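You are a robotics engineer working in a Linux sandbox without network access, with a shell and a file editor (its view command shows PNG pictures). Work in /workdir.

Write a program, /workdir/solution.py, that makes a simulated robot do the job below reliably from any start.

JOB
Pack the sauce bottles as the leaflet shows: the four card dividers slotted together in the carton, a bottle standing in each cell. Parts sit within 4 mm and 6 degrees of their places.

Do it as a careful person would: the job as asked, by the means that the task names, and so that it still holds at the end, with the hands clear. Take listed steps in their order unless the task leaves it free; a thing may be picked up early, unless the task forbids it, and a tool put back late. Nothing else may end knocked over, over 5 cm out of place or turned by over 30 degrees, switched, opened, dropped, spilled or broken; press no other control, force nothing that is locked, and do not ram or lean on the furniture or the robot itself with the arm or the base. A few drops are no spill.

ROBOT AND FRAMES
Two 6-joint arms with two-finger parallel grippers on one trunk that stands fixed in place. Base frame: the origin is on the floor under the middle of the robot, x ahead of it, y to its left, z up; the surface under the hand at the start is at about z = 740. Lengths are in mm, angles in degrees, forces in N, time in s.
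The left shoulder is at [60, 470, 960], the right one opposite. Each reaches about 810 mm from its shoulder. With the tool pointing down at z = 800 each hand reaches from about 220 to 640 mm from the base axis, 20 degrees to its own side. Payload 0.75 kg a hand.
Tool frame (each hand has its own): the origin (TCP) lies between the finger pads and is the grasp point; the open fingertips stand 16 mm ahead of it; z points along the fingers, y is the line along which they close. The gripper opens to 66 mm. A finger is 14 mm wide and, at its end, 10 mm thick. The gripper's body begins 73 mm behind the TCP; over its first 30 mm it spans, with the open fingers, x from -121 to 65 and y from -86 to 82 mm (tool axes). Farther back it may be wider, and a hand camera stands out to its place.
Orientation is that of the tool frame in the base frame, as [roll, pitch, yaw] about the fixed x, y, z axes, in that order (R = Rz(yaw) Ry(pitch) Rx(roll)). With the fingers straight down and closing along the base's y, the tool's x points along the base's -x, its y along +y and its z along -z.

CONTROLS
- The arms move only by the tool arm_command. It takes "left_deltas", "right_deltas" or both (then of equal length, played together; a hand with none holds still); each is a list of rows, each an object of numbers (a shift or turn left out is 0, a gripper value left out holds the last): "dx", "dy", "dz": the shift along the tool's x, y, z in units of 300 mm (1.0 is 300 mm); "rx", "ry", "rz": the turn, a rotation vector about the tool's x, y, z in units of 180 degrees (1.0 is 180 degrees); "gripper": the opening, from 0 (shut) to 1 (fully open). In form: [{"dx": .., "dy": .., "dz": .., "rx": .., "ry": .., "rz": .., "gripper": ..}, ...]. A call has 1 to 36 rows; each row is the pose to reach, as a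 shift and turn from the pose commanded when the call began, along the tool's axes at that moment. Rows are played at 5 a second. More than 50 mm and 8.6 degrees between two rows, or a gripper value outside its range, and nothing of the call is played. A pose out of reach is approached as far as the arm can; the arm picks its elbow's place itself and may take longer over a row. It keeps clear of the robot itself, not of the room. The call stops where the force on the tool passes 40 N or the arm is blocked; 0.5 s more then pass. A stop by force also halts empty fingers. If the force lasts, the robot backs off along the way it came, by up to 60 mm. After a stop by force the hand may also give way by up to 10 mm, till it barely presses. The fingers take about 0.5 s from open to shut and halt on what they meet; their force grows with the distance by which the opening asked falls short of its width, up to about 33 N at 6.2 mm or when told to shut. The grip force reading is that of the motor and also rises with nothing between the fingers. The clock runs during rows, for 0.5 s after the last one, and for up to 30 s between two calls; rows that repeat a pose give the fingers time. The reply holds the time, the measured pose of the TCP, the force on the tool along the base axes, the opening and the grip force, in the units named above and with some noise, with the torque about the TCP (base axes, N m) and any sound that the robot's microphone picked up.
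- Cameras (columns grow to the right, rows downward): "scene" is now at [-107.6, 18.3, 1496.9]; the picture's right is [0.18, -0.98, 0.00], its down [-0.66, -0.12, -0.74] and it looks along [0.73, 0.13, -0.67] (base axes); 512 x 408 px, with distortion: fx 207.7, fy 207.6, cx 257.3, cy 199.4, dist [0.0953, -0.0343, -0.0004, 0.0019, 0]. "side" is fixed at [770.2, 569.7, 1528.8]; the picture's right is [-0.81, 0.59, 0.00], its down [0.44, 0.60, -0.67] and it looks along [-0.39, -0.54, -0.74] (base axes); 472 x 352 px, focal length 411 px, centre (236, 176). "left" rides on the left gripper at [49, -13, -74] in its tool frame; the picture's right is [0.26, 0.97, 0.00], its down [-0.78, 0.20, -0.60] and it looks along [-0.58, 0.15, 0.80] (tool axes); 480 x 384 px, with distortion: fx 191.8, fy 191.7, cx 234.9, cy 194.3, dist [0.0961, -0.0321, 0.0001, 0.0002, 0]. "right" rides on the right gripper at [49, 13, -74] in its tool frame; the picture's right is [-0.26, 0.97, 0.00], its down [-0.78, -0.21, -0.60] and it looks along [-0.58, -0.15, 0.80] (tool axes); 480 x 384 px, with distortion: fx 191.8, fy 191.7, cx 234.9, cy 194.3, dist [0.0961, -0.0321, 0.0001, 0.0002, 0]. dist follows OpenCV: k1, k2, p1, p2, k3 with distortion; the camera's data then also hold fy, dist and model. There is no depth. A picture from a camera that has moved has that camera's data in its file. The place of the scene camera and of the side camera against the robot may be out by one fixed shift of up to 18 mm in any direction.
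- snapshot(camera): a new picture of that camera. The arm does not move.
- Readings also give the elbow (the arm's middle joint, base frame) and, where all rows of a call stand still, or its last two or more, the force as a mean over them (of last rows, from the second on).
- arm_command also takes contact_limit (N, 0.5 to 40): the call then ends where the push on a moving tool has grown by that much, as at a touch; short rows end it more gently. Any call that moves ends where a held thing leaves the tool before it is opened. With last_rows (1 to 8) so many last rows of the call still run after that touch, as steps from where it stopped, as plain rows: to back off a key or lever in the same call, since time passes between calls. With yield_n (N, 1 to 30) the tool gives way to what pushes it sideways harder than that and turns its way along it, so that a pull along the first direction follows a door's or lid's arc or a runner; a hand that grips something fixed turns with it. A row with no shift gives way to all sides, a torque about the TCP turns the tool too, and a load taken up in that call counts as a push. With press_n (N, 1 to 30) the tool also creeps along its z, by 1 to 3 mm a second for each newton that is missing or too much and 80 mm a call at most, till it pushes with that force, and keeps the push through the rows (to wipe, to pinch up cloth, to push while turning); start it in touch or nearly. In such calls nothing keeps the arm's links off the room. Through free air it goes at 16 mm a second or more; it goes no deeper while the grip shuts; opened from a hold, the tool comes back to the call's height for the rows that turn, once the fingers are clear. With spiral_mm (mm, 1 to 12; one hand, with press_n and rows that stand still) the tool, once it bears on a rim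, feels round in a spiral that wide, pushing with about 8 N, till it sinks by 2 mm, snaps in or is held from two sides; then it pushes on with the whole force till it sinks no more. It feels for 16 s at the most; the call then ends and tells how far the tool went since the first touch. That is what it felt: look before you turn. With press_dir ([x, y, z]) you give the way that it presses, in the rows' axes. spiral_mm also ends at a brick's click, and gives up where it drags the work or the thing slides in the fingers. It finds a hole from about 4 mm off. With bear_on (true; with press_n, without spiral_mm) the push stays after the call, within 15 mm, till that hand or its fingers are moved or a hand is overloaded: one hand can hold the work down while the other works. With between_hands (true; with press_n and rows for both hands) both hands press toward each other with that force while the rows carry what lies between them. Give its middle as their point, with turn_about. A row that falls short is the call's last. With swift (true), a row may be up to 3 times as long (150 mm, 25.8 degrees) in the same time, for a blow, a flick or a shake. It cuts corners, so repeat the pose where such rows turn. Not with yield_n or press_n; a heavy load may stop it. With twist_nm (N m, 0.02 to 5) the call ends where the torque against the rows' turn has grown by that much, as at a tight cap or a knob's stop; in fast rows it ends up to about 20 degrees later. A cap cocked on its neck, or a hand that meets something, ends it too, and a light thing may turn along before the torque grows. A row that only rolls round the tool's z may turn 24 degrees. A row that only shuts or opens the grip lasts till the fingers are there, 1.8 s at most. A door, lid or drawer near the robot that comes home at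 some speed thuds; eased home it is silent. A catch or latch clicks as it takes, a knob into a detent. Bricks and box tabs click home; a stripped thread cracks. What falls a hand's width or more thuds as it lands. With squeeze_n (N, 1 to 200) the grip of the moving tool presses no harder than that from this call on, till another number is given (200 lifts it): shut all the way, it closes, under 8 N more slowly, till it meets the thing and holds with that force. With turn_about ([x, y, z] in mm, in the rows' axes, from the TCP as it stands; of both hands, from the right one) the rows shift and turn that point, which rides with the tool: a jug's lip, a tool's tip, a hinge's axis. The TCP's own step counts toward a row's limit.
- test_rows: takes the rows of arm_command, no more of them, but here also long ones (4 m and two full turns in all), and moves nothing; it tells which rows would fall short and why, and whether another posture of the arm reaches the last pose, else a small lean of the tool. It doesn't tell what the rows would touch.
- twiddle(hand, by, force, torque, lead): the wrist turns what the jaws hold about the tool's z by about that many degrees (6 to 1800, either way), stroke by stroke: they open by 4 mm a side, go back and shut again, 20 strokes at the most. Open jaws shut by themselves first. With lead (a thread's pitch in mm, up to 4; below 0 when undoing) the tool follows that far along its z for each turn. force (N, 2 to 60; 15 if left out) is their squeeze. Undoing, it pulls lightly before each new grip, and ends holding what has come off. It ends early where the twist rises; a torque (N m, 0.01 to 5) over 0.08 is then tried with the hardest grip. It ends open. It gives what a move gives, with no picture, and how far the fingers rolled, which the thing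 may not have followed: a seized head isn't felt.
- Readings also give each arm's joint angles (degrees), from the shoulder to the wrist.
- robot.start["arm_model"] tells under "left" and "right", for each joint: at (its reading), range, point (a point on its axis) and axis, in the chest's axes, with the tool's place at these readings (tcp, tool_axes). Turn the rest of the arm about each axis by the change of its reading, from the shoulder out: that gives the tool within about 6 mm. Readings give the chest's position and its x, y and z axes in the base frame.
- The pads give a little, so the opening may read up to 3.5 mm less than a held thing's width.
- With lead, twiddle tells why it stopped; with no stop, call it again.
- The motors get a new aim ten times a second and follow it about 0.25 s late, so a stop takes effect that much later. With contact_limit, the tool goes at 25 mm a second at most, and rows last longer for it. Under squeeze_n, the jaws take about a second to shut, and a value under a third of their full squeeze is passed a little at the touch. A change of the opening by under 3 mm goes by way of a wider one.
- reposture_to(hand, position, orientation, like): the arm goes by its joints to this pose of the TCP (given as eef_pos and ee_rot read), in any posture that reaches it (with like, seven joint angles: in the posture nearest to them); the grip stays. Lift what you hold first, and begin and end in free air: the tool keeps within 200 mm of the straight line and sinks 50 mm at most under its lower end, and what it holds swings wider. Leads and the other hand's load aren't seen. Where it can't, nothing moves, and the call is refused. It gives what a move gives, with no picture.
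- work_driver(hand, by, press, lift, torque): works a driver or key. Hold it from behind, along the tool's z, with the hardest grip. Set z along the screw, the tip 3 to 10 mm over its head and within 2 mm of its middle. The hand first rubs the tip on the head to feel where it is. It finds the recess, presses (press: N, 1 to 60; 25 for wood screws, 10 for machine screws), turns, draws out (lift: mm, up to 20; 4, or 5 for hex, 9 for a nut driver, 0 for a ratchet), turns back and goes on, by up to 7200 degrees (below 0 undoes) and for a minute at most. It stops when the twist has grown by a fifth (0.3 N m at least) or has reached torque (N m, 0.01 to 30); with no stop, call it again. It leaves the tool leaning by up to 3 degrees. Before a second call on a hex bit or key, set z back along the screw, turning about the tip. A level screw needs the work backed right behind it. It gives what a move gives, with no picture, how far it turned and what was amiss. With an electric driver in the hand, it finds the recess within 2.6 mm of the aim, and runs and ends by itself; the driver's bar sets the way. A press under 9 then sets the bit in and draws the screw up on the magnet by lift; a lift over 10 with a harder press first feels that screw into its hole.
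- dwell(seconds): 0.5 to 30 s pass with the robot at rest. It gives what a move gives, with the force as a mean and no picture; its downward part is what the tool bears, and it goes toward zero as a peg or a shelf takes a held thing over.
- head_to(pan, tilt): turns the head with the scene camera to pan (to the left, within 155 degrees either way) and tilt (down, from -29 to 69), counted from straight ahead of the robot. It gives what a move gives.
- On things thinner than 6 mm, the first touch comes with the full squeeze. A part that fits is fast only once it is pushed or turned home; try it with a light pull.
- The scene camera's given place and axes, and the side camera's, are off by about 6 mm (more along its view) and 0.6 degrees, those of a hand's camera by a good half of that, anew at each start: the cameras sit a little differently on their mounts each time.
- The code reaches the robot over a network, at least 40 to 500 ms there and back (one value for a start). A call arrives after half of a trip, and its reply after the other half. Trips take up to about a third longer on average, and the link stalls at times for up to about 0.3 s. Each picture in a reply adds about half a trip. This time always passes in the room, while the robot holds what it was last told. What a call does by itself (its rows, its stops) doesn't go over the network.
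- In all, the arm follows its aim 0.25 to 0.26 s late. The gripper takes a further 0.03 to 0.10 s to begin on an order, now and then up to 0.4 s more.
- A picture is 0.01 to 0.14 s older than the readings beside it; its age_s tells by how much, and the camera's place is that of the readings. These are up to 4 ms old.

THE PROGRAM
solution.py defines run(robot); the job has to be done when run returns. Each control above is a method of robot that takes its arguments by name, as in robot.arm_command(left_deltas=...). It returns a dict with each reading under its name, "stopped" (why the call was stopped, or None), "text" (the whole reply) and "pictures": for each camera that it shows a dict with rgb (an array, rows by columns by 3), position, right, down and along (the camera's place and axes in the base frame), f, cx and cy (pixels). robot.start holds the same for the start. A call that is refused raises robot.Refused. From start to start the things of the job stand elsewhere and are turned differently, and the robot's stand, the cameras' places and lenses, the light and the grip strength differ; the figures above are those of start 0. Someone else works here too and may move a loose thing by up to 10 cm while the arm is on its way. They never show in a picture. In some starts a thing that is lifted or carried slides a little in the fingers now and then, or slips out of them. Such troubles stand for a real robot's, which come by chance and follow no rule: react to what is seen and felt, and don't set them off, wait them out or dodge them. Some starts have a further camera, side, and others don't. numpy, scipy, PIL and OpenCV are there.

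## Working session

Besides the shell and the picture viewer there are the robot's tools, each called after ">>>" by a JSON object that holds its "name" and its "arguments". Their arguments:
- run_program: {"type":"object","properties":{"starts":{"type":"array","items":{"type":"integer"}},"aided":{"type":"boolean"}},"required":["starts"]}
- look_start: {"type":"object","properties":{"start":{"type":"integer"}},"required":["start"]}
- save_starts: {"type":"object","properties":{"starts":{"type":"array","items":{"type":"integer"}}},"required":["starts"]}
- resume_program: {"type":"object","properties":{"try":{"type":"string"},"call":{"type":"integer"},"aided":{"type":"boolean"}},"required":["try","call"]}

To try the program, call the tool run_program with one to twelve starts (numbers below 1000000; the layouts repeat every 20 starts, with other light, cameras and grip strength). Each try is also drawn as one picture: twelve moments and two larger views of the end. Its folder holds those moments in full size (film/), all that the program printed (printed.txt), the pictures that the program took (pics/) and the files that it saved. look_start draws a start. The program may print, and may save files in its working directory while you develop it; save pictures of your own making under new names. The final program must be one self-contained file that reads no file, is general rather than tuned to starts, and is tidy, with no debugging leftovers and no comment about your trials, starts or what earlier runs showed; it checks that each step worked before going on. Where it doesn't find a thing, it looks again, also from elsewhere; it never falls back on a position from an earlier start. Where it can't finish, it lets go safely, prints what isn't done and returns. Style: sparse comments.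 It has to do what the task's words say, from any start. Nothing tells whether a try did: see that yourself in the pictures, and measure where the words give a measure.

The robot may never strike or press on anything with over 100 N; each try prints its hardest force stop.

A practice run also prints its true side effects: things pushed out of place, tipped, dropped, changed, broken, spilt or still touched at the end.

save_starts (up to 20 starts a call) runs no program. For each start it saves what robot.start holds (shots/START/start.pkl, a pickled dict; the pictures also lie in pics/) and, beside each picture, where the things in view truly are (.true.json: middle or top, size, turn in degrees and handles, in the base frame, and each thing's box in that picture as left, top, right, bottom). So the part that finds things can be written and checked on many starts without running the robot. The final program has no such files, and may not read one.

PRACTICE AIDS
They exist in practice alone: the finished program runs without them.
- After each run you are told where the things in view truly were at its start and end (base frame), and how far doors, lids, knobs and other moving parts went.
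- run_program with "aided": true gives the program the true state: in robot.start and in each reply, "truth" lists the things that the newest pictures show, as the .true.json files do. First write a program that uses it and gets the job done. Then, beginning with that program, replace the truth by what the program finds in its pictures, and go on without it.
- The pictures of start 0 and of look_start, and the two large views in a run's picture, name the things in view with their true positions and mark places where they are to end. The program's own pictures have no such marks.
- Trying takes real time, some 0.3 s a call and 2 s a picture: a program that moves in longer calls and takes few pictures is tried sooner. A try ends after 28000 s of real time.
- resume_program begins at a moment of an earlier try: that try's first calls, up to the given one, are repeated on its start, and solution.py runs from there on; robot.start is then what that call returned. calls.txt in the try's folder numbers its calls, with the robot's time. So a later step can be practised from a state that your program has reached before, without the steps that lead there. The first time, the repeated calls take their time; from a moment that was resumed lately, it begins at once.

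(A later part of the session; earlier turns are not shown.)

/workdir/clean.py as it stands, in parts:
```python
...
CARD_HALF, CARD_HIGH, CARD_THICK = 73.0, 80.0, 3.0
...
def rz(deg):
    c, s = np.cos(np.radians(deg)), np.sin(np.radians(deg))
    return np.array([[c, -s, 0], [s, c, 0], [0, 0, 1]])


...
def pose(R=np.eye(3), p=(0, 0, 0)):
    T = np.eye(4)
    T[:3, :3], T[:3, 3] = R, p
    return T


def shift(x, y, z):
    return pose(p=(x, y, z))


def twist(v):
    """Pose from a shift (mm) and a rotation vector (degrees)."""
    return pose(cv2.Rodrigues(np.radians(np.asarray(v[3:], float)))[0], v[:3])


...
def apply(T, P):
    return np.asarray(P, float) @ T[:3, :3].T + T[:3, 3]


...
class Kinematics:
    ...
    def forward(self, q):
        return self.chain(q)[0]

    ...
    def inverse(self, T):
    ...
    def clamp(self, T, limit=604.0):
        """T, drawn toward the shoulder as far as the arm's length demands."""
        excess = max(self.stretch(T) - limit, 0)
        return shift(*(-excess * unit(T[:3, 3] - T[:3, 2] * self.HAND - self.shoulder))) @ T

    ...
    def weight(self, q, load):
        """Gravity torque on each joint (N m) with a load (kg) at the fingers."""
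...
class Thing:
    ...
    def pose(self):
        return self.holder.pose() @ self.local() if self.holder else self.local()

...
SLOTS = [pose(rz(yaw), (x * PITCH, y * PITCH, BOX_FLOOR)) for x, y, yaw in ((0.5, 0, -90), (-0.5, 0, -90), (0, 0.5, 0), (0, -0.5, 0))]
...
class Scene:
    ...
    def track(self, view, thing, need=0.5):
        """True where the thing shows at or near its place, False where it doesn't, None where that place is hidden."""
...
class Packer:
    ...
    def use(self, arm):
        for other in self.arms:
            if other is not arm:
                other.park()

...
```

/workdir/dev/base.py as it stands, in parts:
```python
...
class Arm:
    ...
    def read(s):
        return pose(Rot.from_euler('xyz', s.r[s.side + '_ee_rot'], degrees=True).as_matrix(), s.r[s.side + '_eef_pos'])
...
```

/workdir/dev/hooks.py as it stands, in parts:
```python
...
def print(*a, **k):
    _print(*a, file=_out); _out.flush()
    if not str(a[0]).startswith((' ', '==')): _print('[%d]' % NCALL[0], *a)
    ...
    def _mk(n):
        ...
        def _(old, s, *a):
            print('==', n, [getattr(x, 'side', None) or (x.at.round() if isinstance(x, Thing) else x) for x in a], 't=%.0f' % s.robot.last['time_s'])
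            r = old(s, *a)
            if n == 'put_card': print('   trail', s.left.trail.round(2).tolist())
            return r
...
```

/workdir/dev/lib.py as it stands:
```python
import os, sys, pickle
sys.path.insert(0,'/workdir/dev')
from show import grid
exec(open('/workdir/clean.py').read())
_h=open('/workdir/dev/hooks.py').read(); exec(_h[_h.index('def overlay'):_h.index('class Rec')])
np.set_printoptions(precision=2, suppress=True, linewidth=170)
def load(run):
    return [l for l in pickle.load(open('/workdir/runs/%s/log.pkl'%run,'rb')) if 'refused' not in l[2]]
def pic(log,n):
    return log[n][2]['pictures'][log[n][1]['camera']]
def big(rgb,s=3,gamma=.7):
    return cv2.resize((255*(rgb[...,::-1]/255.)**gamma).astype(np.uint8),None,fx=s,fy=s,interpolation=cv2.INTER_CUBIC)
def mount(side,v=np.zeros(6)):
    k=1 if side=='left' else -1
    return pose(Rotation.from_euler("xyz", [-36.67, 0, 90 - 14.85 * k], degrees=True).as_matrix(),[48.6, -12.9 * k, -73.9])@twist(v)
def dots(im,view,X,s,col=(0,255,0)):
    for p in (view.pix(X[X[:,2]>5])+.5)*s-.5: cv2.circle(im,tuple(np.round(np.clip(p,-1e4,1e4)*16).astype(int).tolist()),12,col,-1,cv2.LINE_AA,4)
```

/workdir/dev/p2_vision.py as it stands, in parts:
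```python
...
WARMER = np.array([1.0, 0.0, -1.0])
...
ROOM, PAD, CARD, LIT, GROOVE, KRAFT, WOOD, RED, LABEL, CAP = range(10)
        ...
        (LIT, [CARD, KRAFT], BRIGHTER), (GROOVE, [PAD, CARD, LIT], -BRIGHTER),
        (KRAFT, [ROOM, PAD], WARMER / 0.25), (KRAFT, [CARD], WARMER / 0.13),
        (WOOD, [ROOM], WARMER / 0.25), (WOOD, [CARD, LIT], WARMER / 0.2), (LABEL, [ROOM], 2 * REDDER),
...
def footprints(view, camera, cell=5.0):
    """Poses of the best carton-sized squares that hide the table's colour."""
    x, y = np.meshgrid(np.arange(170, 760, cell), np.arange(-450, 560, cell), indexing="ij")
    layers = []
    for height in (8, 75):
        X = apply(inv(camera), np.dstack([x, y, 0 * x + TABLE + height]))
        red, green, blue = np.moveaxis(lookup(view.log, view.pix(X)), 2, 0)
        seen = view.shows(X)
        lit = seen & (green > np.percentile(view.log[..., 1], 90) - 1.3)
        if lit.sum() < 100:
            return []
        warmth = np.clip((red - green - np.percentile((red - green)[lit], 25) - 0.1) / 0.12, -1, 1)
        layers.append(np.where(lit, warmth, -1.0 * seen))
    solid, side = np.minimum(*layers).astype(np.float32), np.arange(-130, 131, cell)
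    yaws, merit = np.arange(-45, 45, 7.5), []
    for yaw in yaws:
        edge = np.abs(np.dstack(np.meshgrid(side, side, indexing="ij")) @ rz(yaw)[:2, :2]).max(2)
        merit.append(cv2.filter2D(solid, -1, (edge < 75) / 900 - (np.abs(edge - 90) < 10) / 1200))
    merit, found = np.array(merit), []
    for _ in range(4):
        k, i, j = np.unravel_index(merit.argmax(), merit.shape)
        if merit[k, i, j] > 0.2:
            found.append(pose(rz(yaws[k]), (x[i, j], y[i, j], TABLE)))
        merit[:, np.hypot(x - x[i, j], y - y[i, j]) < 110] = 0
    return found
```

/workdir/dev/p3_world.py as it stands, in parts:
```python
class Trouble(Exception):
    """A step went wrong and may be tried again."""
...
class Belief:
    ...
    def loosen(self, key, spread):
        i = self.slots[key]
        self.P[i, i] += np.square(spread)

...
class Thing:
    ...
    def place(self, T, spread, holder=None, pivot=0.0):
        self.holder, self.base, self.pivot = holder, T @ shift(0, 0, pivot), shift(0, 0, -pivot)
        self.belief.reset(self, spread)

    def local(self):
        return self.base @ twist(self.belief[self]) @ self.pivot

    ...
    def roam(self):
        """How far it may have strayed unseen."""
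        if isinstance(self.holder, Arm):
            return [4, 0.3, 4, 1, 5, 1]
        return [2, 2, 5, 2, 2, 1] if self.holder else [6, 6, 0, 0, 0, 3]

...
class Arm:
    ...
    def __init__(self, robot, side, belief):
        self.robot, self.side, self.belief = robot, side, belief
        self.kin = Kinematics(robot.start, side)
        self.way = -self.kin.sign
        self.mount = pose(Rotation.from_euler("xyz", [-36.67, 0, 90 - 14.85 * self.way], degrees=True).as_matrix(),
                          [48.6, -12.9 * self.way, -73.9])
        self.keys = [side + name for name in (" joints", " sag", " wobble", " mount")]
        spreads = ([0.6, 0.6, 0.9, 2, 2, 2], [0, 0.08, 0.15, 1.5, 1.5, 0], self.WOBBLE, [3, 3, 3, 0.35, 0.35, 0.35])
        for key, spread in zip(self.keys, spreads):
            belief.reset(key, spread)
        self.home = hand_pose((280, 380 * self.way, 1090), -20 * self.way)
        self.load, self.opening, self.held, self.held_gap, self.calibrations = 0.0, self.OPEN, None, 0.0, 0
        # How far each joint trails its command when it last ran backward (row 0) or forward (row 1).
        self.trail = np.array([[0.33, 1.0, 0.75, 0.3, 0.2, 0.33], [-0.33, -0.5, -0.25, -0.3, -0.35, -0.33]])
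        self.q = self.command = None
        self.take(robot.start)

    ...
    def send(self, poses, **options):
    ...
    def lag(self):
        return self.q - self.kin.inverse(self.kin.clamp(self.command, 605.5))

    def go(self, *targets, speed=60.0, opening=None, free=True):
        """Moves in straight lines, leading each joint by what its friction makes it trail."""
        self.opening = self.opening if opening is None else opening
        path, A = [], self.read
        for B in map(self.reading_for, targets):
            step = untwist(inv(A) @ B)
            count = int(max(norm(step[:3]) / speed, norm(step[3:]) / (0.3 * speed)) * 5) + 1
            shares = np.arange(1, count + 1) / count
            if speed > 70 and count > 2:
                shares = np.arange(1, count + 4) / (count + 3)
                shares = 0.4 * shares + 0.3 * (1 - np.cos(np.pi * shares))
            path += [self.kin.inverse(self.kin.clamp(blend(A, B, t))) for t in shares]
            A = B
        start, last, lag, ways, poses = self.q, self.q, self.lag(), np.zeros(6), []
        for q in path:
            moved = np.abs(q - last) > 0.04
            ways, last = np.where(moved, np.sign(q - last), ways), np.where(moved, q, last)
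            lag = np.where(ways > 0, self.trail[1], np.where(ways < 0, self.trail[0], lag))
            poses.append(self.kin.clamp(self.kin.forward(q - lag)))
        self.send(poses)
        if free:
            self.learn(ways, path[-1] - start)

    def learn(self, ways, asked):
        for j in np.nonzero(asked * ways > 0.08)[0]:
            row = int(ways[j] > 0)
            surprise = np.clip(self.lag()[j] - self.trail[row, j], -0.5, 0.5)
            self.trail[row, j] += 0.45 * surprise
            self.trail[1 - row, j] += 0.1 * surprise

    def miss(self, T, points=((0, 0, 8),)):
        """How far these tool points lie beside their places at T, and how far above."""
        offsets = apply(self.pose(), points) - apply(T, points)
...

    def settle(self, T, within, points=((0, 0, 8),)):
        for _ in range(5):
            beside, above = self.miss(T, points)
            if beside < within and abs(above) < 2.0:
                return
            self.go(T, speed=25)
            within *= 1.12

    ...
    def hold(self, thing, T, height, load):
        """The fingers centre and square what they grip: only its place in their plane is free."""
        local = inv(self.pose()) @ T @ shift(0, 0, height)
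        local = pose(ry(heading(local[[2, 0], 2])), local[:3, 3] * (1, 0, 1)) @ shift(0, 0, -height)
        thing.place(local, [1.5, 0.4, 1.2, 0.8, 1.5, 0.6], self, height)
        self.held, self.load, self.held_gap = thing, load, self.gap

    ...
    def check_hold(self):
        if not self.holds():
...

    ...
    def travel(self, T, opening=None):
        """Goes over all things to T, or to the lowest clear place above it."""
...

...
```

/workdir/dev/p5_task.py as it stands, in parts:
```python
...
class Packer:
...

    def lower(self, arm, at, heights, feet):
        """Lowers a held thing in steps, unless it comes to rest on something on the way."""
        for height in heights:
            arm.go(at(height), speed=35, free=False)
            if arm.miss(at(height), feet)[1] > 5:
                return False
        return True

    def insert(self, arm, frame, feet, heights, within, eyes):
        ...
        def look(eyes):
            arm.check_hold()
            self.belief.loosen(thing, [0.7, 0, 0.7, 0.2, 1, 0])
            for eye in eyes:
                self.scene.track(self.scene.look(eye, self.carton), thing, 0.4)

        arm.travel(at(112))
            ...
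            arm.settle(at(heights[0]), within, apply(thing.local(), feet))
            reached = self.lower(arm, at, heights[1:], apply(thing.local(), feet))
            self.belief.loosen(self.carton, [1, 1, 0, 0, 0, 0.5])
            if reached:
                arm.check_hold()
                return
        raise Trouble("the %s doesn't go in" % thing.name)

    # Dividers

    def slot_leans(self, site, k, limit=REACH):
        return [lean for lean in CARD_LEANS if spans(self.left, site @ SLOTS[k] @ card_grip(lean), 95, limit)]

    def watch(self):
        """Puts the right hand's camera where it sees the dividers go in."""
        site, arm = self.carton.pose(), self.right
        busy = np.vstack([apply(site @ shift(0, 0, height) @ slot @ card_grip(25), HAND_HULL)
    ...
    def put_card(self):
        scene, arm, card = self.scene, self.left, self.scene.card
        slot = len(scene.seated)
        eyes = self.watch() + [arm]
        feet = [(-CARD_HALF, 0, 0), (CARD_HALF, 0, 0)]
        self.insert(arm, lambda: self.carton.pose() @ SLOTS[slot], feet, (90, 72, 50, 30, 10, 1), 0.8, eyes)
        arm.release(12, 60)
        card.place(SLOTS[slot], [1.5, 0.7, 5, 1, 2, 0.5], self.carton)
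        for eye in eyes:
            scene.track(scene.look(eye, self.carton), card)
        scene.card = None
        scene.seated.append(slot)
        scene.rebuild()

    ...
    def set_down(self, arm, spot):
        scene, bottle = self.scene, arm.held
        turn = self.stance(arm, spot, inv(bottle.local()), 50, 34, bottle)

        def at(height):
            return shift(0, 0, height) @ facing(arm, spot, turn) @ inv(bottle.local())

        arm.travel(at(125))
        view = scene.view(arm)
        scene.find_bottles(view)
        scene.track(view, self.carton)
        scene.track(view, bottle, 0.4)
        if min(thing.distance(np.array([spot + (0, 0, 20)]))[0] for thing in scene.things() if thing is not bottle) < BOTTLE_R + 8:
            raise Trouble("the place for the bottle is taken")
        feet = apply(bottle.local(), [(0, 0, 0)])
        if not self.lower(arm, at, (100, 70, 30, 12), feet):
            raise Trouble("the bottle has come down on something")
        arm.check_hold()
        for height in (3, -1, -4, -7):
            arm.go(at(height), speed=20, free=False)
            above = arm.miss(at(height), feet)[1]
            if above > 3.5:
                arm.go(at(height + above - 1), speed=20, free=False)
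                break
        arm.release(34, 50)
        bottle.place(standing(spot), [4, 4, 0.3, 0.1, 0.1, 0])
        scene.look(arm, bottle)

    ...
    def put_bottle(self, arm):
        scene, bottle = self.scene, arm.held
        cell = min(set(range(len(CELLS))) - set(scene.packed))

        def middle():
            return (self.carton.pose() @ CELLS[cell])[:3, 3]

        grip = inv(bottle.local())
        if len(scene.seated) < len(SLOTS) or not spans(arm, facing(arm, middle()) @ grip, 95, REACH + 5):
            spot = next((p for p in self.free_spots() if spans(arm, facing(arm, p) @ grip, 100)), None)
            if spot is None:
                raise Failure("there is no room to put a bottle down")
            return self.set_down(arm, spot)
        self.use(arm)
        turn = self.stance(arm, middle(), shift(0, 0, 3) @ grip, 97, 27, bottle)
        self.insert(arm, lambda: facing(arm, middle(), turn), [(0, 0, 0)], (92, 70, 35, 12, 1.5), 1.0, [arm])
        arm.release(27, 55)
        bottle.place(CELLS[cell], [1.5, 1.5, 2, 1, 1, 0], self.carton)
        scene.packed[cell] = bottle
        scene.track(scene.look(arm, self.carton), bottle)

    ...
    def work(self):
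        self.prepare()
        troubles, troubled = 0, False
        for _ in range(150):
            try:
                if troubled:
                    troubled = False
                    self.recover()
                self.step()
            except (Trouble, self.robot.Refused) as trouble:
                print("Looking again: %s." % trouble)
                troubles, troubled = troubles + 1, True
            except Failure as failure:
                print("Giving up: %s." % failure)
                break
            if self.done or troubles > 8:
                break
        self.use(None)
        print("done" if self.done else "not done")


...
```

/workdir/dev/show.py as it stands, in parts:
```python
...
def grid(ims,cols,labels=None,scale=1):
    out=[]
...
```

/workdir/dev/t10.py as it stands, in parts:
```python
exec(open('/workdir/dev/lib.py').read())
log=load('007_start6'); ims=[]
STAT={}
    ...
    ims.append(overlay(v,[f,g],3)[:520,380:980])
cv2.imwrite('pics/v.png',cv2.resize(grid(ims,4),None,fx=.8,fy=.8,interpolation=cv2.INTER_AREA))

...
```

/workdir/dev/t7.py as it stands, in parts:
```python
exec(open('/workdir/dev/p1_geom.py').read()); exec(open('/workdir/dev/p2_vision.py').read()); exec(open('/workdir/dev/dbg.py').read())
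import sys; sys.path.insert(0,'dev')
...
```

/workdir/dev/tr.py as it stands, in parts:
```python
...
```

```bash
cd /workdir; cat > dev/lagdata.py <<'E'
exec(open('/workdir/dev/lib.py').read())
def lagdata(run,upto=10**9):
    log=load(run); K={s:Kinematics(log[0][2],s) for s in ('left','right')}; C={}; Q={}; W={s:np.zeros(6) for s in K}; out=[]; run_={s:np.zeros(6) for s in K}
    rd=lambda r,s: pose(Rotation.from_euler('xyz',r[s+'_ee_rot'],degrees=True).as_matrix(),r[s+'_eef_pos'])
    ik=lambda s,T: K[s].inverse(K[s].clamp(T,605.5))
    for n,(name,kw,r) in enumerate(log[:upto]):
        if name=='reposture_to':
            s=kw['hand']; C[s]=pose(Rotation.from_euler('xyz',kw['orientation'],degrees=True).as_matrix(),kw['position']); Q[s]=ik(s,rd(r,s))
        if name=='arm_command':
            for s in K:
                if s+'_deltas' not in kw: continue
                rows=kw[s+'_deltas']; Ts=[C[s]@twist([x['dx']*300,x['dy']*300,x['dz']*300,x['rx']*180,x['ry']*180,x['rz']*180]) for x in rows]
                qs=np.array([ik(s,T) for T in [C[s]]+Ts]); C[s]=Ts[-1]; q=ik(s,rd(r,s))
                if r['stopped']: C[s]=rd(r,s); Q[s]=q; continue
                for d in np.diff(qs,axis=0):
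                    m=np.abs(d)>.01; same=np.sign(d)==W[s]; run_[s]=np.where(m,np.where(same,run_[s]+np.abs(d),np.abs(d)),run_[s]); W[s]=np.where(m,np.sign(d),W[s])
                out.append(dict(n=n,s=s,q=q,lag=q-qs[-1],way=W[s].copy(),run=run_[s].copy(),moved=q-Q[s],w=K[s].weight(q,0),last=qs[-1]-qs[-2],F=r[s+'_force'],gap=r[s+'_finger_gap'],rows=len(rows))); Q[s]=q
    return out
if __name__=='__main__':
    import matplotlib; matplotlib.use('Agg'); import matplotlib.pyplot as plt
E
python -c "import matplotlib" ; cat > dev/t11.py <<'E'
__name__='x'; exec(open('/workdir/dev/lagdata.py').read())
D=[d for d in lagdata('007_start6',200) if d['s']=='left' and d['F'][2]<6.5]
ims=[]
for j in range(6):
  for mode in (0,1):
    im=np.full((300,450,3),255,np.uint8)
    xs=np.array([d['w'][j] if mode==0 else np.sign(d['moved'][j])*np.log1p(abs(d['moved'][j])*5) for d in D]); lo,hi=xs.min()-.01,xs.max()+.01
    for y in (-1,0,1,2): cv2.line(im,(0,int(200-y*80)),(450,int(200-y*80)),(200,200,200))
    for d,x in zip(D,xs):
        cv2.circle(im,(int(10+430*(x-lo)/(hi-lo)),int(200-80*d['lag'][j])),3 if d['run'][j]>1.5 else 1,(0,0,255) if d['way'][j]>0 else (255,0,0),-1)
    cv2.putText(im,'J%d %s %.2f..%.2f'%(j+1,'w' if mode==0 else 'moved',lo,hi),(5,15),0,.5,(0,0,0)); cv2.rectangle(im,(0,0),(449,299),(0,0,0)); ims.append(im)
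cv2.imwrite('pics/v.png',grid(ims,4))
E
python dev/t11.py
```

```text
Traceback (most recent call last):
  File "<string>", line 1, in <module>
    import matplotlib
ModuleNotFoundError: No module named 'matplotlib'
```

View /workdir/pics/v.png

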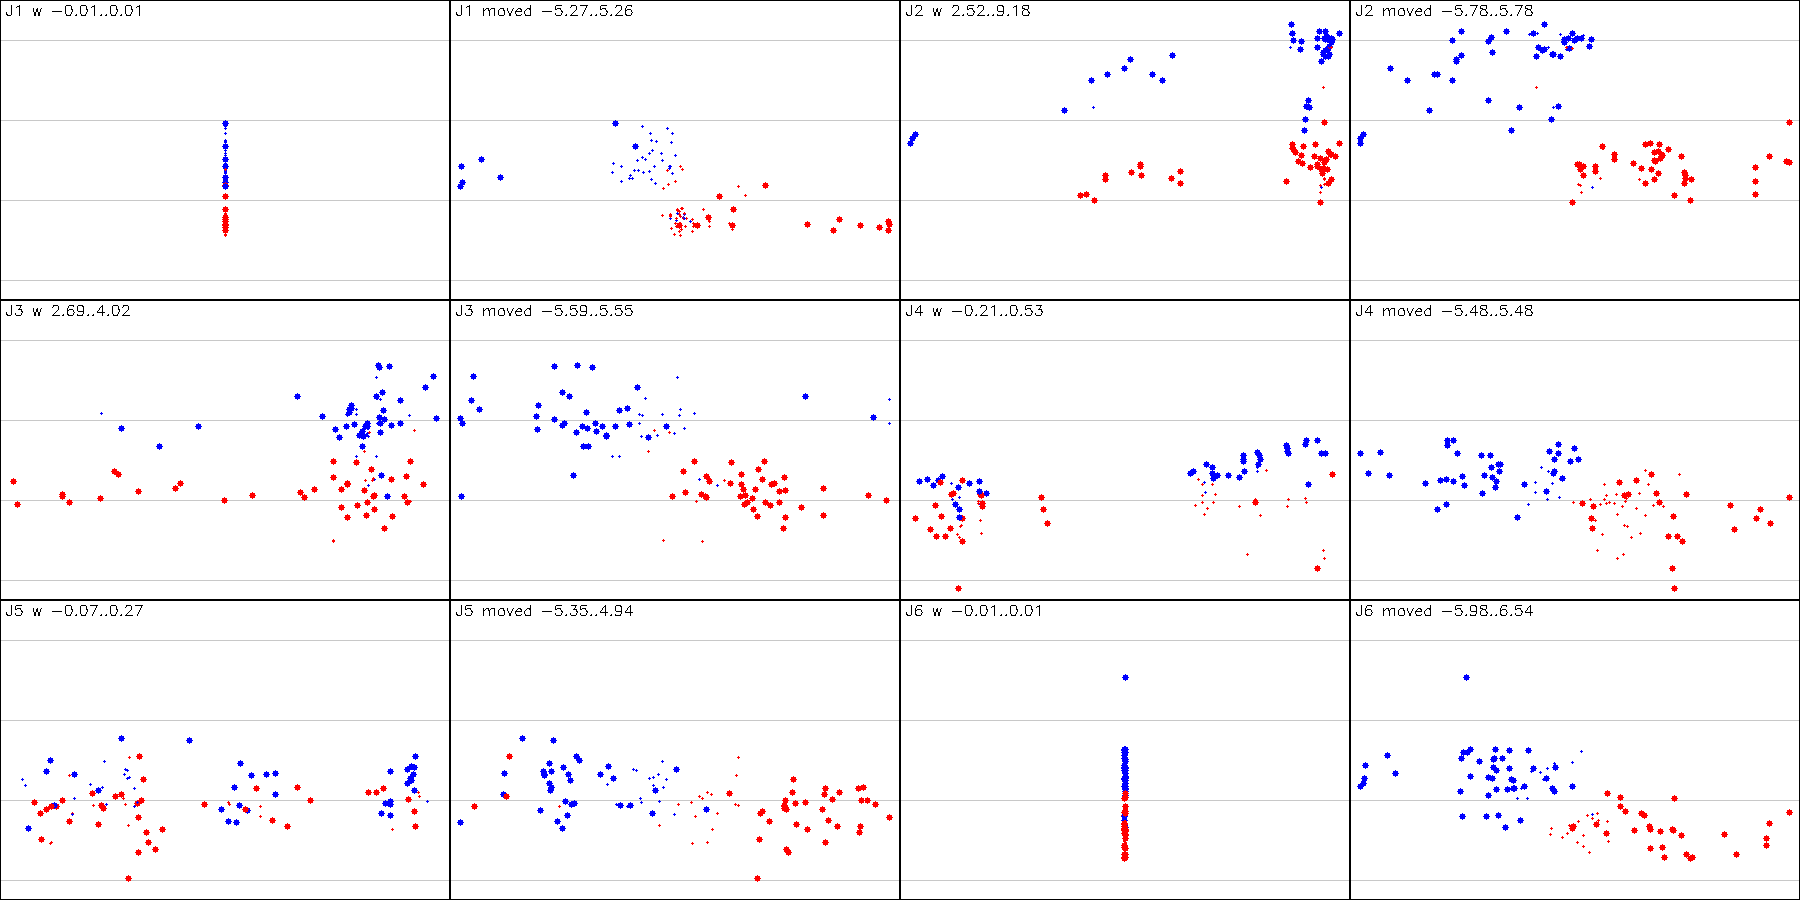

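```bash
cd /workdir; python - <<'E'
__name__='x'; exec(open('/workdir/dev/lagdata.py').read())
log=load('007_start6')
for n in (1,2):
    name,kw,r=log[n]; print(kw); s=kw['hand']; print(r[s+'_eef_pos'],r[s+'_ee_rot'],r['stopped'],r['time_s']); print([l for l in r['text'].split('\n') if not l.startswith(('left','right','chest','head','time'))])
src=open('/workdir/dev/lagdata.py').read().replace("C[s]=pose(Rotation.from_euler('xyz',kw['orientation'],degrees=True).as_matrix(),kw['position'])","C[s]=START(kw,r,s,rd)")
exec(src)
def ev(tag):
    D=[d for d in lagdata('007_start6',200) if d['s']=='left' and d['F'][2]<6.5]
    for way in (-1,1):
        print(tag,way,[ '%.2f+-%.2f'%(np.median(v),np.std(v)) for j in range(6) for v in [[d['lag'][j] for d in D if d['way'][j]==way and d['moved'][j]*way>.3]]])
START=lambda kw,r,s,rd: pose(Rotation.from_euler('xyz',kw['orientation'],degrees=True).as_matrix(),kw['position']); ev('asked')
START=lambda kw,r,s,rd: rd(r,s); ev('read')
E
```

```text
{'hand': 'left', 'position': [280.0, 380.0, 1090.0], 'orientation': [180.0, 0.0, 160.00000000000003]}
[281.4, 378.5, 1086.4] [179.9, -0.8, 160.0] None 2.0
[]
{'hand': 'right', 'position': [280.0, -380.0, 1090.0], 'orientation': [-180.0, 0.0, -160.00000000000003]}
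[282.4, -380.3, 1086.5] [180.0, -0.8, -161.0] None 3.2
[]
asked -1 ['0.36+-0.19', '1.75+-0.45', '0.95+-0.34', '0.28+-0.24', '0.20+-0.27', '0.27+-0.31']
asked 1 ['-0.30+-0.19', '0.47+-0.20', '0.08+-0.20', '-0.07+-0.32', '-0.07+-0.28', '-0.37+-0.22']
read -1 ['0.38+-0.26', '0.92+-0.44', '1.13+-0.34', '-0.07+-0.22', '0.19+-0.27', '0.33+-0.33']
read 1 ['-0.26+-0.21', '-0.36+-0.21', '0.17+-0.20', '-0.43+-0.35', '-0.06+-0.28', '-0.25+-0.25']
```

```bash
cd /workdir; cat > dev/t12.py <<'E'
__name__='x'; exec(open('/workdir/dev/lagdata.py').read())
def fitlag(run,lo,hi,side='left'):
    K=Kinematics(load(run)[0][2],side)
    D=[d for d in lagdata(run,hi) if d['s']==side and d['F'][2]<6.5 and d['n']>=lo]
    A=[];y=[];js=[]
    for d in D:
        T=K.forward(d['q']); c=shift(280,380*(1 if side=='left' else -1),1090)
        Ji=np.array([(K.inverse(c@twist(e*.01)@inv(c)@T)-d['q'])/.01 for e in np.eye(6)]).T
        for j in range(6):
            if d['moved'][j]*d['way'][j]>.3 and d['run'][j]>1:
                r=np.zeros(24); r[:6]=Ji[j]; r[6+j]=-d['way'][j]; r[12+j]=-d['way'][j]*abs(d['w'][j]); r[18+j]=d['w'][j]; A.append(r); y.append(d['lag'][j]); js.append(j)
    A=np.array(A);y=np.array(y);js=np.array(js); w=np.ones(len(y)); pr=np.diag(.15/np.array([5]*3+[1]*3+[.5]*6+[.1]*6+[.1]*6))**2
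    for _ in range(8):
        x=np.linalg.solve(A.T@(A*w[:,None])+pr,A.T@(w*y)); r=y-A@x; w=1/(1+(r/.2)**2)
    print(run,lo,hi,len(y),'X',x[:6],'\n fric',x[6:12],'load',x[12:18].round(3),'grav',x[18:].round(3),'\n mad',np.array([np.median(np.abs(r[js==j]))*1.5 for j in range(6)]))
if len(sys.argv)>1: fitlag(sys.argv[1],int(sys.argv[2]),int(sys.argv[3]),*sys.argv[4:])
else:
  for lo,hi in ((0,45),(45,105),(105,200),(0,200)): fitlag('007_start6',lo,hi)
  fitlag('007_start6',0,200,'right')
E
python dev/t12.py
```

```text
007_start6 0 45 110 X [ 0.48  0.13 -0.19  0.1   0.13 -0.13] 
 fric [ 0.32  0.45  0.35  0.11 -0.    0.4 ] load [ 0.    0.04  0.01  0.01 -0.01 -0.  ] grav [ 0.    0.14  0.14 -0.    0.01 -0.  ] 
 mad [0.05 0.12 0.11 0.29 0.17 0.26]
007_start6 45 105 103 X [-0.42 -0.7  -0.82  0.17  0.3  -0.05] 
 fric [0.36 0.31 0.12 0.2  0.28 0.23] load [0.   0.05 0.11 0.02 0.01 0.  ] grav [ 0.    0.13  0.12 -0.    0.02 -0.  ] 
 mad [0.09 0.16 0.22 0.15 0.23 0.21]
007_start6 105 200 133 X [-0.94 -0.76  0.23 -0.3   0.07 -0.19] 
 fric [0.35 0.43 0.29 0.32 0.19 0.4 ] load [ 0.    0.03  0.04 -0.01  0.    0.  ] grav [ 0.    0.15  0.15  0.02 -0.   -0.  ] 
 mad [0.27 0.11 0.21 0.19 0.22 0.21]
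007_start6 0 200 346 X [-0.1  -0.23 -0.07 -0.04  0.11 -0.05] 
 fric [0.33 0.34 0.22 0.18 0.15 0.34] load [ 0.    0.05  0.06  0.1  -0.    0.  ] grav [ 0.    0.14  0.14  0.14  0.04 -0.  ] 
 mad [0.16 0.16 0.2  0.22 0.3  0.28]
007_start6 0 200 50 X [-2.7  -2.38 -0.63 -0.22  0.24  0.01] 
 fric [ 0.34 -0.31  0.27  0.32  0.42  0.25] load [ 0.   -0.04  0.06  0.    0.01  0.  ] grav [ 0.    0.04  0.02  0.   -0.01  0.  ] 
 mad [0.09 0.15 0.08 0.31 0.14 0.22]
```

```bash
cd /workdir; python dev/tr.py runs/007_start6 186 235 | awk 'NR%2==0' | cut -c1-150; grep -n "carton" runs/007_start6/dev.txt | sed -n '52,75p' | cut -c1-120
```

```text
187 arm_comm [454.0, 40.0] 6.0 (23.2 0.6 z784 y0 t0) (-23.0 1.4 z784 y0 t0) (2.7 34.9 z883 y0 t170)
189 arm_comm [454.0, 40.0] 6.0 (23.2 0.6 z784 y0 t0) (-23.0 1.4 z784 y0 t0)
191 head_to [454.0, 40.0] 6.0 (23.2 0.6 z784 y0 t0) (-23.0 1.4 z784 y0 t0)
193 arm_comm [454.0, 40.0] 6.0 (23.2 0.6 z784 y0 t0) (-23.0 1.4 z784 y0 t0)
195 snapshot [454.0, 40.0] 6.0 (23.2 0.6 z784 y0 t0) (-23.0 1.4 z784 y0 t0) (2.9 36.9 z881 y-2 t169)
197 arm_comm [459.0, 41.0] 4.0 (22.1 0.5 z784 y0 t0) (-23.0 0.6 z784 y1 t0) (-0.3 38.1 z862 y-1 t165)
199 snapshot [459.0, 41.0] 4.0 (23.1 0.4 z784 y0 t0) (-23.0 0.6 z784 y1 t0) (0.7 38.0 z861 y-1 t165)
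201 arm_comm [466.0, 38.0] 3.0 (22.1 0.8 z784 y0 t0) (-23.0 1.2 z784 y1 t0) (1.0 38.0 z861 y-1 t165)
203 arm_comm [466.0, 38.0] 3.0 (23.0 -0.2 z784 y0 t0) (-23.0 1.2 z784 y0 t0) (1.0 38.0 z861 y-2 t166)
205 arm_comm [467.0, 38.0] 3.0 (23.0 -0.2 z784 y0 t0) (-23.0 1.2 z784 y0 t0) (0.9 37.0 z860 y-2 t165)
207 snapshot [468.0, 38.0] 3.0 (22.0 -0.2 z784 y0 t0) (-23.0 0.2 z784 y0 t0) (0.9 37.0 z861 y-2 t166)
209 arm_comm [481.0, 35.0] 3.0 (22.0 -0.2 z784 y0 t0) (-23.0 1.2 z784 y0 t0) (2.0 37.9 z861 y-2 t166)
211 arm_comm [481.0, 35.0] 2.0 (23.0 0.2 z784 y0 t0) (-23.0 0.8 z784 y1 t0) (1.4 39.0 z861 y-1 t167)
213 arm_comm [481.0, 35.0] 2.0 (23.1 1.2 z784 y0 t0) (-23.0 0.8 z784 y1 t0) (1.4 40.0 z861 y-2 t167)
215 arm_comm [482.0, 36.0] 2.0 (22.0 0.2 z784 y0 t0) (-23.0 0.8 z784 y0 t0) (0.3 38.0 z861 y-2 t166)
217 snapshot [482.0, 36.0] 2.0 (23.0 0.2 z784 y0 t0) (-23.0 0.8 z784 y0 t0) (1.3 38.0 z861 y-2 t166)
219 arm_comm [493.0, 33.0] 2.0 (23.0 0.2 z784 y0 t0) (-23.0 0.8 z784 y0 t0) (1.3 38.0 z860 y-3 t166)
221 arm_comm [494.0, 33.0] 2.0 (22.0 0.2 z784 y0 t0) (-24.0 0.8 z784 y0 t0) (1.4 39.0 z860 y-3 t166)
223 arm_comm [496.0, 33.0] 1.0 (23.0 0.6 z784 y0 t0) (-23.0 0.4 z784 y0 t0) (0.7 38.0 z862 y-2 t166)
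225 arm_comm [482.0, 34.0] 5.0 (22.1 0.1 z784 y0 t0) (-24.0 1.1 z784 y0 t0) (-2.6 39.4 z878 y-4 t167)
227 arm_comm [469.0, 76.0] 7.0 (22.1 -0.7 z784 y0 t0) (-24.2 -0.1 z784 y0 t0)
229 snapshot [469.0, 76.0] 7.0 (22.1 -0.7 z784 y0 t0) (-24.2 -0.1 z784 y0 t0)
231 arm_comm [478.0, 50.0] 5.0 (23.1 -0.0 z784 y0 t0) (-23.0 1.0 z784 y0 t0)
233 snapshot [478.0, 50.0] 5.0 (23.1 -0.0 z784 y0 t0) (-23.0 1.0 z784 y0 t0)
235 snapshot [489.0, 12.0] 2.0 (23.1 1.2 z784 y0 t0) (-23.0 0.8 z784 y0 t0)
379:     carton   [437.  36. 740.] sc 0.68 n 755 d [ 9.7  4.7  0.4  0.  -0.  -2.6]
394:     carton   [443.  41. 740.] sc 0.83 n 411 d [ 3.6  1.6  1.1  0.3 -0.1 -0. ]
398:     carton   [444.  42. 740.] sc 0.89 n 180 d [3.2 1.  0.8 0.1 0.1 0.3]
403:     carton   [445.  42. 740.] sc 0.65 n 358 d [ 3.3 -1.2 -0.3 -0.1 -0.2 -0.3]
404:     carton   [445.  42. 740.] sc 0.85 n 370 d [ 5.4  0.2 -1.3 -0.1  0.3 -1.1]
407:     carton   [450.  43. 740.] sc 0.74 n 169 d [ 0.7 -0.7 -1.4  0.1  0.6  0.2]
417:     carton   [452.  42. 740.] sc 0.71 n 387 d [ 7.5 -4.1  0.1 -0.1 -0.1 -1.3]
420:     carton   [458.  40. 740.] sc 0.60 n 176 d [ 0.5 -0.4 -0.2 -0.1 -0.1 -0.2]
421:     carton   [458.  40. 740.] sc 0.74 n 181 d [ 4.  -1.7 -1.  -0.1  0.5 -0.4]
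431:     carton   [463.  39. 740.] sc 0.73 n 401 d [ 9.3 -1.6  0.3  0.  -0.1 -1.2]
434:     carton   [470.  39. 740.] sc 0.52 n 176 d [ 4.9 -1.3  0.9  0.  -0.4  0.1]
435:     carton   [470.  39. 740.] sc 0.68 n 182 d [10.  -3.4 -0.8 -0.1  0.5 -0.3]
451:     carton   [481.  36. 740.] sc 0.14 n 753 d [-2.1 -0.3 -0.9  0.   0.1  0.3]
452:     carton   [481.  36. 740.] sc 0.17 n 750 d [-12.6  -0.7  -0.4  -0.    0.    2. ]
453:     carton   [395. 195. 740.] sc 0.21 n 747 d [-19.6  37.2  -0.1   0.    0.   -4.7]
454:     carton   [ 750. -110.  740.] sc 0.14 n 797 d [10.6 28.8  0.1 -0.  -0.   7.5]
455:     carton   [455.  70. 740.] sc 0.64 n 660 d [ 7.5  5.3 -0.   0.  -0.  -6.6]
456:     carton   [735. 155. 740.] sc 0.13 n 674 d [  7.2 -11.    0.1  -0.   -0.    4.1]
457:     carton   [401. -44. 740.] sc 0.25 n 622 d [-12.8 -41.6  -0.   -0.   -0.   -4.8]
458:     carton   [401.  -4. 740.] sc 0.11 n 758 d [ -4.4 -67.8   0.    0.    0.    5.1]
459:     carton   [401.  36. 740.] sc 0.65 n 659 d [62.1 36.9  0.2  0.  -0.   4.5]
460:     carton   [401.  76. 740.] sc 0.65 n 658 d [59.7 -2.9  0.2  0.  -0.   4.5]
461:     carton   [401. 116. 740.] sc 0.64 n 658 d [ 57.2 -42.7   0.2   0.   -0.    4.6]
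462:     carton   [441. -44. 740.] sc 0.09 n 813 d [ 26.6 -41.5   0.3  -0.   -0.    4.8]
```

```bash
cd /workdir; python - <<'E'
exec(open('/workdir/dev/lib.py').read())
log=load('007_start6'); t=0
for n in range(223,256):
    name,kw,r=log[n]; t=r.get('time_s',t); b=[x for x in r['truth'] if 'carton' in x['name']]
    print(n,name,t,[k for k in kw if 'delt' in k] or kw.get('camera',''),b and (b[0]['centre'],b[0]['yaw'],b[0]['tilt']),r.get('left_eef_pos'),[l for l in r['text'].split('\n') if not l.startswith(('left','right','chest','head','time'))][:1] if name!='snapshot' else '')
E
```

```text
223 arm_command 290.2 ['left_deltas'] ([496.0, 33.0, 792.0], -89.0, 0) [491.4, 54.8, 896.3] ['stops so far: 1, the hardest at 40 N']
224 arm_command 291.6 ['left_deltas'] ([488.0, 34.0, 792.0], -87.0, 0) [483.7, 59.1, 907.0] ['stops so far: 1, the hardest at 40 N']
225 arm_command 292.9 ['left_deltas'] ([482.0, 34.0, 792.0], -85.0, 0) [475.7, 58.6, 912.0] ['stops so far: 1, the hardest at 40 N']
226 arm_command 298.0 ['left_deltas'] ([469.0, 76.0, 792.0], -83.0, 0) [285.3, 385.5, 1086.6] ['stops so far: 1, the hardest at 40 N']
227 arm_command 300.8 ['right_deltas'] ([469.0, 76.0, 792.0], -83.0, 0) [285.4, 385.5, 1087.2] ['stops so far: 1, the hardest at 40 N']
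228 head_to 302.0  ([469.0, 76.0, 792.0], -83.0, 0) [285.4, 385.5, 1087.5] ['stops so far: 1, the hardest at 40 N']
229 snapshot 302.0 scene ([469.0, 76.0, 792.0], -83.0, 0) None 
230 arm_command 316.8 ['right_deltas'] ([469.0, 76.0, 792.0], -83.0, 0) [285.9, 385.7, 1089.1] ['stops so far: 1, the hardest at 40 N']
231 arm_command 321.7 ['left_deltas'] ([478.0, 50.0, 792.0], -85.0, 0) [469.1, 108.9, 890.2] ['stops so far: 1, the hardest at 40 N']
232 snapshot 321.7 right ([478.0, 50.0, 792.0], -85.0, 0) None 
233 snapshot 321.7 left ([478.0, 50.0, 792.0], -85.0, 0) None 
234 arm_command 325.1 ['left_deltas'] ([489.0, 12.0, 792.0], -88.0, 0) [482.0, 79.0, 863.9] ['stops so far: 1, the hardest at 40 N']
235 snapshot 325.1 right ([489.0, 12.0, 792.0], -88.0, 0) None 
236 arm_command 327.5 ['left_deltas'] ([488.0, 12.0, 792.0], -88.0, 0) [473.4, 80.0, 915.0] ['stops so far: 1, the hardest at 40 N']
237 arm_command 328.8 ['left_deltas'] ([488.0, 12.0, 792.0], -88.0, 0) [466.8, 80.2, 921.2] ['stops so far: 1, the hardest at 40 N']
238 arm_command 333.6 ['left_deltas'] ([488.0, 12.0, 792.0], -88.0, 0) [289.3, 384.4, 1090.5] ['stops so far: 1, the hardest at 40 N']
239 arm_command 336.7 ['right_deltas'] ([488.0, 12.0, 792.0], -88.0, 0) [289.6, 384.2, 1091.4] ['stops so far: 1, the hardest at 40 N']
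240 head_to 337.9  ([488.0, 12.0, 792.0], -88.0, 0) [289.6, 384.2, 1091.6] ['stops so far: 1, the hardest at 40 N']
241 snapshot 337.9 scene ([488.0, 12.0, 792.0], -88.0, 0) None 
242 arm_command 341.8 ['right_deltas'] ([488.0, 12.0, 792.0], -88.0, 0) [289.9, 384.6, 1092.1] ['stops so far: 1, the hardest at 40 N']
243 arm_command 347.0 ['left_deltas'] ([496.0, -13.0, 792.0], -90.0, 0) [490.5, 45.6, 895.4] ['stops so far: 1, the hardest at 40 N']
244 snapshot 347.0 right ([496.0, -13.0, 792.0], -90.0, 0) None 
245 snapshot 347.0 left ([496.0, -13.0, 792.0], -90.0, 0) None 
246 arm_command 350.1 ['left_deltas'] ([501.0, -53.0, 792.0], -92.0, 0) [497.6, 15.4, 864.4] ['stops so far: 1, the hardest at 40 N']
247 snapshot 350.1 right ([501.0, -54.0, 792.0], -92.0, 0) None 
248 arm_command 352.5 ['left_deltas'] ([500.0, -54.0, 792.0], -92.0, 0) [490.0, 12.1, 917.2] ['stops so far: 1, the hardest at 40 N']
249 arm_command 353.5 ['left_deltas'] ([500.0, -54.0, 792.0], -92.0, 0) [486.5, 12.2, 923.4] ['stops so far: 1, the hardest at 40 N']
250 arm_command 359.0 ['left_deltas'] ([500.0, -54.0, 792.0], -92.0, 0) [289.1, 387.1, 1091.6] ['stops so far: 1, the hardest at 40 N']
251 arm_command 361.9 ['right_deltas'] ([500.0, -54.0, 792.0], -92.0, 0) [289.2, 387.3, 1092.4] ['stops so far: 1, the hardest at 40 N']
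252 head_to 363.0  ([500.0, -54.0, 792.0], -92.0, 0) [289.2, 387.4, 1092.6] ['stops so far: 1, the hardest at 40 N']
253 snapshot 363.0 scene ([500.0, -54.0, 792.0], -92.0, 0) None 
254 arm_command 376.7 ['right_deltas'] ([500.0, -54.0, 792.0], -92.0, 0) [289.4, 387.7, 1093.7] ['stops so far: 1, the hardest at 40 N']
255 arm_command 382.7 ['left_deltas'] ([512.0, -80.0, 792.0], -95.0, 0) [505.0, -19.8, 900.2] ['stops so far: 1, the hardest at 40 N']
```

View /workdir/runs/007_start6/film.png

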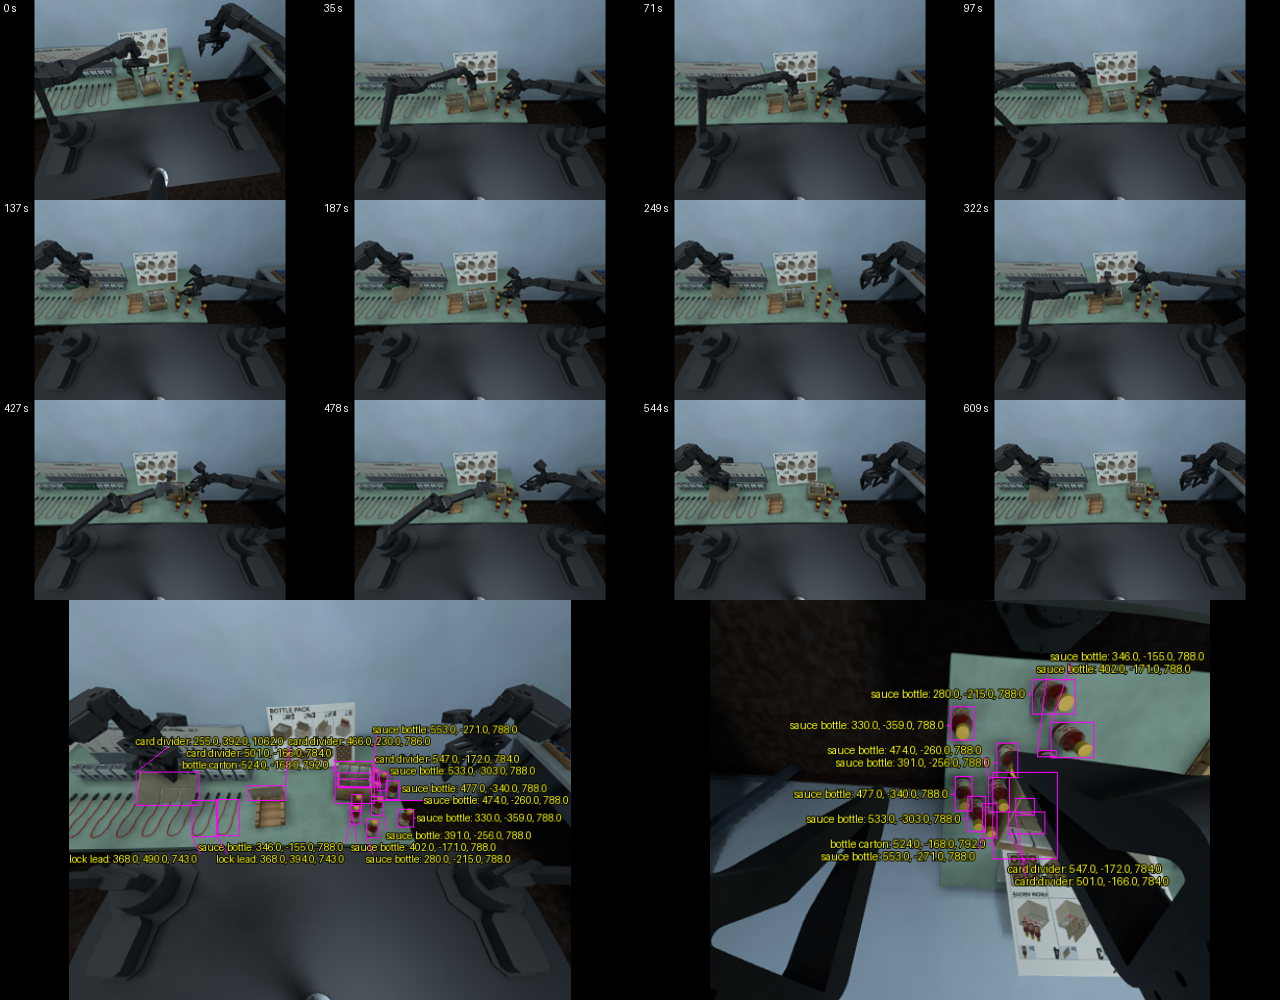

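```bash
cd /workdir; python - <<'E'
p='/workdir/dev/p2_vision.py'; s=open(p).read()
s=s.replace("(KRAFT, [CARD], WARMER / 0.13)","(KRAFT, [CARD], WARMER / 0.09)")
open(p,'w').write(s)
p='/workdir/dev/p3_world.py'; s=open(p).read()
s=s.replace('''        # How far each joint trails its command when it last ran backward (row 0) or forward (row 1).
        self.trail = np.array([[0.33, 1.0, 0.75, 0.3, 0.2, 0.33], [-0.33, -0.5, -0.25, -0.3, -0.35, -0.33]])
''','''        self.drag = np.outer([1, -1], [0.33, 0.34, 0.24, 0.22, 0.17, 0.34])
''')
s=s.replace('''    def go(self, *targets''','''    def trail(self, q, ways):
        """How far the joints trail their commands, by friction and weight, after running these ways."""
        torque = self.kin.weight(q, self.load)
        return np.where(ways > 0, self.drag[1], self.drag[0]) + 0.14 * torque - 0.05 * ways * np.abs(torque)

    def go(self, *targets''')
s=s.replace('''            lag = np.where(ways > 0, self.trail[1], np.where(ways < 0, self.trail[0], lag))
            poses.append(self.kin.clamp(self.kin.forward(q - lag)))
        self.send(poses)
        if free:
            self.learn(ways, path[-1] - start)

    def learn(self, ways, asked):
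        for j in np.nonzero(asked * ways > 0.08)[0]:
            row = int(ways[j] > 0)
            surprise = np.clip(self.lag()[j] - self.trail[row, j], -0.5, 0.5)
            self.trail[row, j] += 0.45 * surprise
            self.trail[1 - row, j] += 0.1 * surprise
''','''            poses.append(self.kin.clamp(self.kin.forward(q - np.where(ways != 0, self.trail(q, ways), lag))))
        self.send(poses)
        if free:
            surprise = np.clip(self.lag() - self.trail(self.q, ways), -0.5, 0.5) * ((self.q - start) * ways > 0.3)
            self.drag += 0.25 * surprise * [ways < 0, ways > 0]
''')
s=s.replace("            return [4, 0.3, 4, 1, 5, 1]","            return [4, 0, 4, 0, 5, 0]")
s=s.replace("thing.place(local, [1.5, 0.4, 1.2, 0.8, 1.5, 0.6], self, height)","thing.place(local, [1.5, 0.4, 1.2, 0.3, 1.5, 0.3], self, height)")
s=s.replace('''        for _ in range(5):
            beside, above = self.miss(T, points)
            if beside < within and abs(above) < 2.0:
                return
            self.go(T, speed=25)
            within *= 1.12''','''        for _ in range(4):
            beside, above = self.miss(T, points)
            if beside < within and abs(above) < 2.5:
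                return
            self.go(T, speed=25)
            within *= 1.15''')
open(p,'w').write(s)
p='/workdir/dev/p5_task.py'; s=open(p).read()
a=s.index("    def lower(self"); b=s.index("    # Dividers")
s=s[:a]+'''    def lower(self, arm, T, feet, feel=False):
        """Lowers a held thing to T; where it comes to rest too high, it may circle a little to find its way in."""
        arm.go(T, speed=35, free=False)
        for radius in (1.8, 3.2) if feel else ():
            if 4.5 < arm.miss(T, feet)[1] < 14:
                ring = [shift(*rz(turn)[:, 0] * radius) @ T for turn in range(0, 361, 45)]
                arm.go(*ring, T, speed=10, free=False)
        return arm.miss(T, feet)[1] <= 4.5

    def insert(self, arm, frame, feet, heights, look):
        """Lines the held thing up over its place in the carton and lowers it through these heights."""
        thing = arm.held

        def at(height):
            return shift(0, 0, height) @ frame() @ inv(thing.local())

        arm.travel(at(112))
        arm.check_hold()
        look()
        for _ in range(3):
            arm.go(at(heights[0]), speed=40)
            arm.check_hold()
            self.belief.loosen(thing, [0.7, 0, 0.7, 0, 0.7, 0])
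            look()
            points = apply(thing.local(), feet)
            arm.settle(at(heights[0]), 1.2, points)
            reached = all(self.lower(arm, at(height), points, height > 20) for height in heights[1:])
            self.belief.loosen(self.carton, [1, 1, 0, 0, 0, 0.5])
            arm.check_hold()
            if reached:
                return
        raise Trouble("the %s doesn't go in" % thing.name)

'''+s[b:]
s=s.replace('''        eyes = self.watch() + [arm]
        feet = [(-CARD_HALF, 0, 0), (CARD_HALF, 0, 0)]
        self.insert(arm, lambda: self.carton.pose() @ SLOTS[slot], feet, (90, 72, 50, 30, 10, 1), 0.8, eyes)
''','''        watchers = self.watch()

        def look():
            scene.look(arm, self.carton)
            for eye in watchers:
                scene.track(scene.look(eye, self.carton), card)

        feet = [(-CARD_HALF, 0, 0), (CARD_HALF, 0, 0)]
        self.insert(arm, lambda: self.carton.pose() @ SLOTS[slot], feet, (90, 73, 52, 33, 12, 1), look)
''')
s=s.replace("        for eye in eyes:\n            scene.track(scene.look(eye, self.carton), card)\n        scene.card = None","        for eye in watchers or [arm]:\n            scene.track(scene.look(eye, self.carton), card)\n        scene.card = None")
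s=s.replace("if not self.lower(arm, at, (100, 70, 30, 12), feet):","if not all(self.lower(arm, at(height), feet) for height in (100, 70, 30, 12)):")
s=s.replace("[(0, 0, 0)], (92, 70, 35, 12, 1.5), 1.0, [arm])","[(0, 0, 0)], (92, 72, 35, 12, 1.5),\n                    lambda: scene.track(scene.look(arm, self.carton), bottle))")
s=s.replace("troubles > 8","troubles > 3")
open(p,'w').write(s)
p='/workdir/dev/hooks.py'; s=open(p).read()
s=s.replace("s.left.trail.round","s.left.drag.round")
open(p,'w').write(s)
E
dev/build.sh
```

```text
1491 solution.py
```

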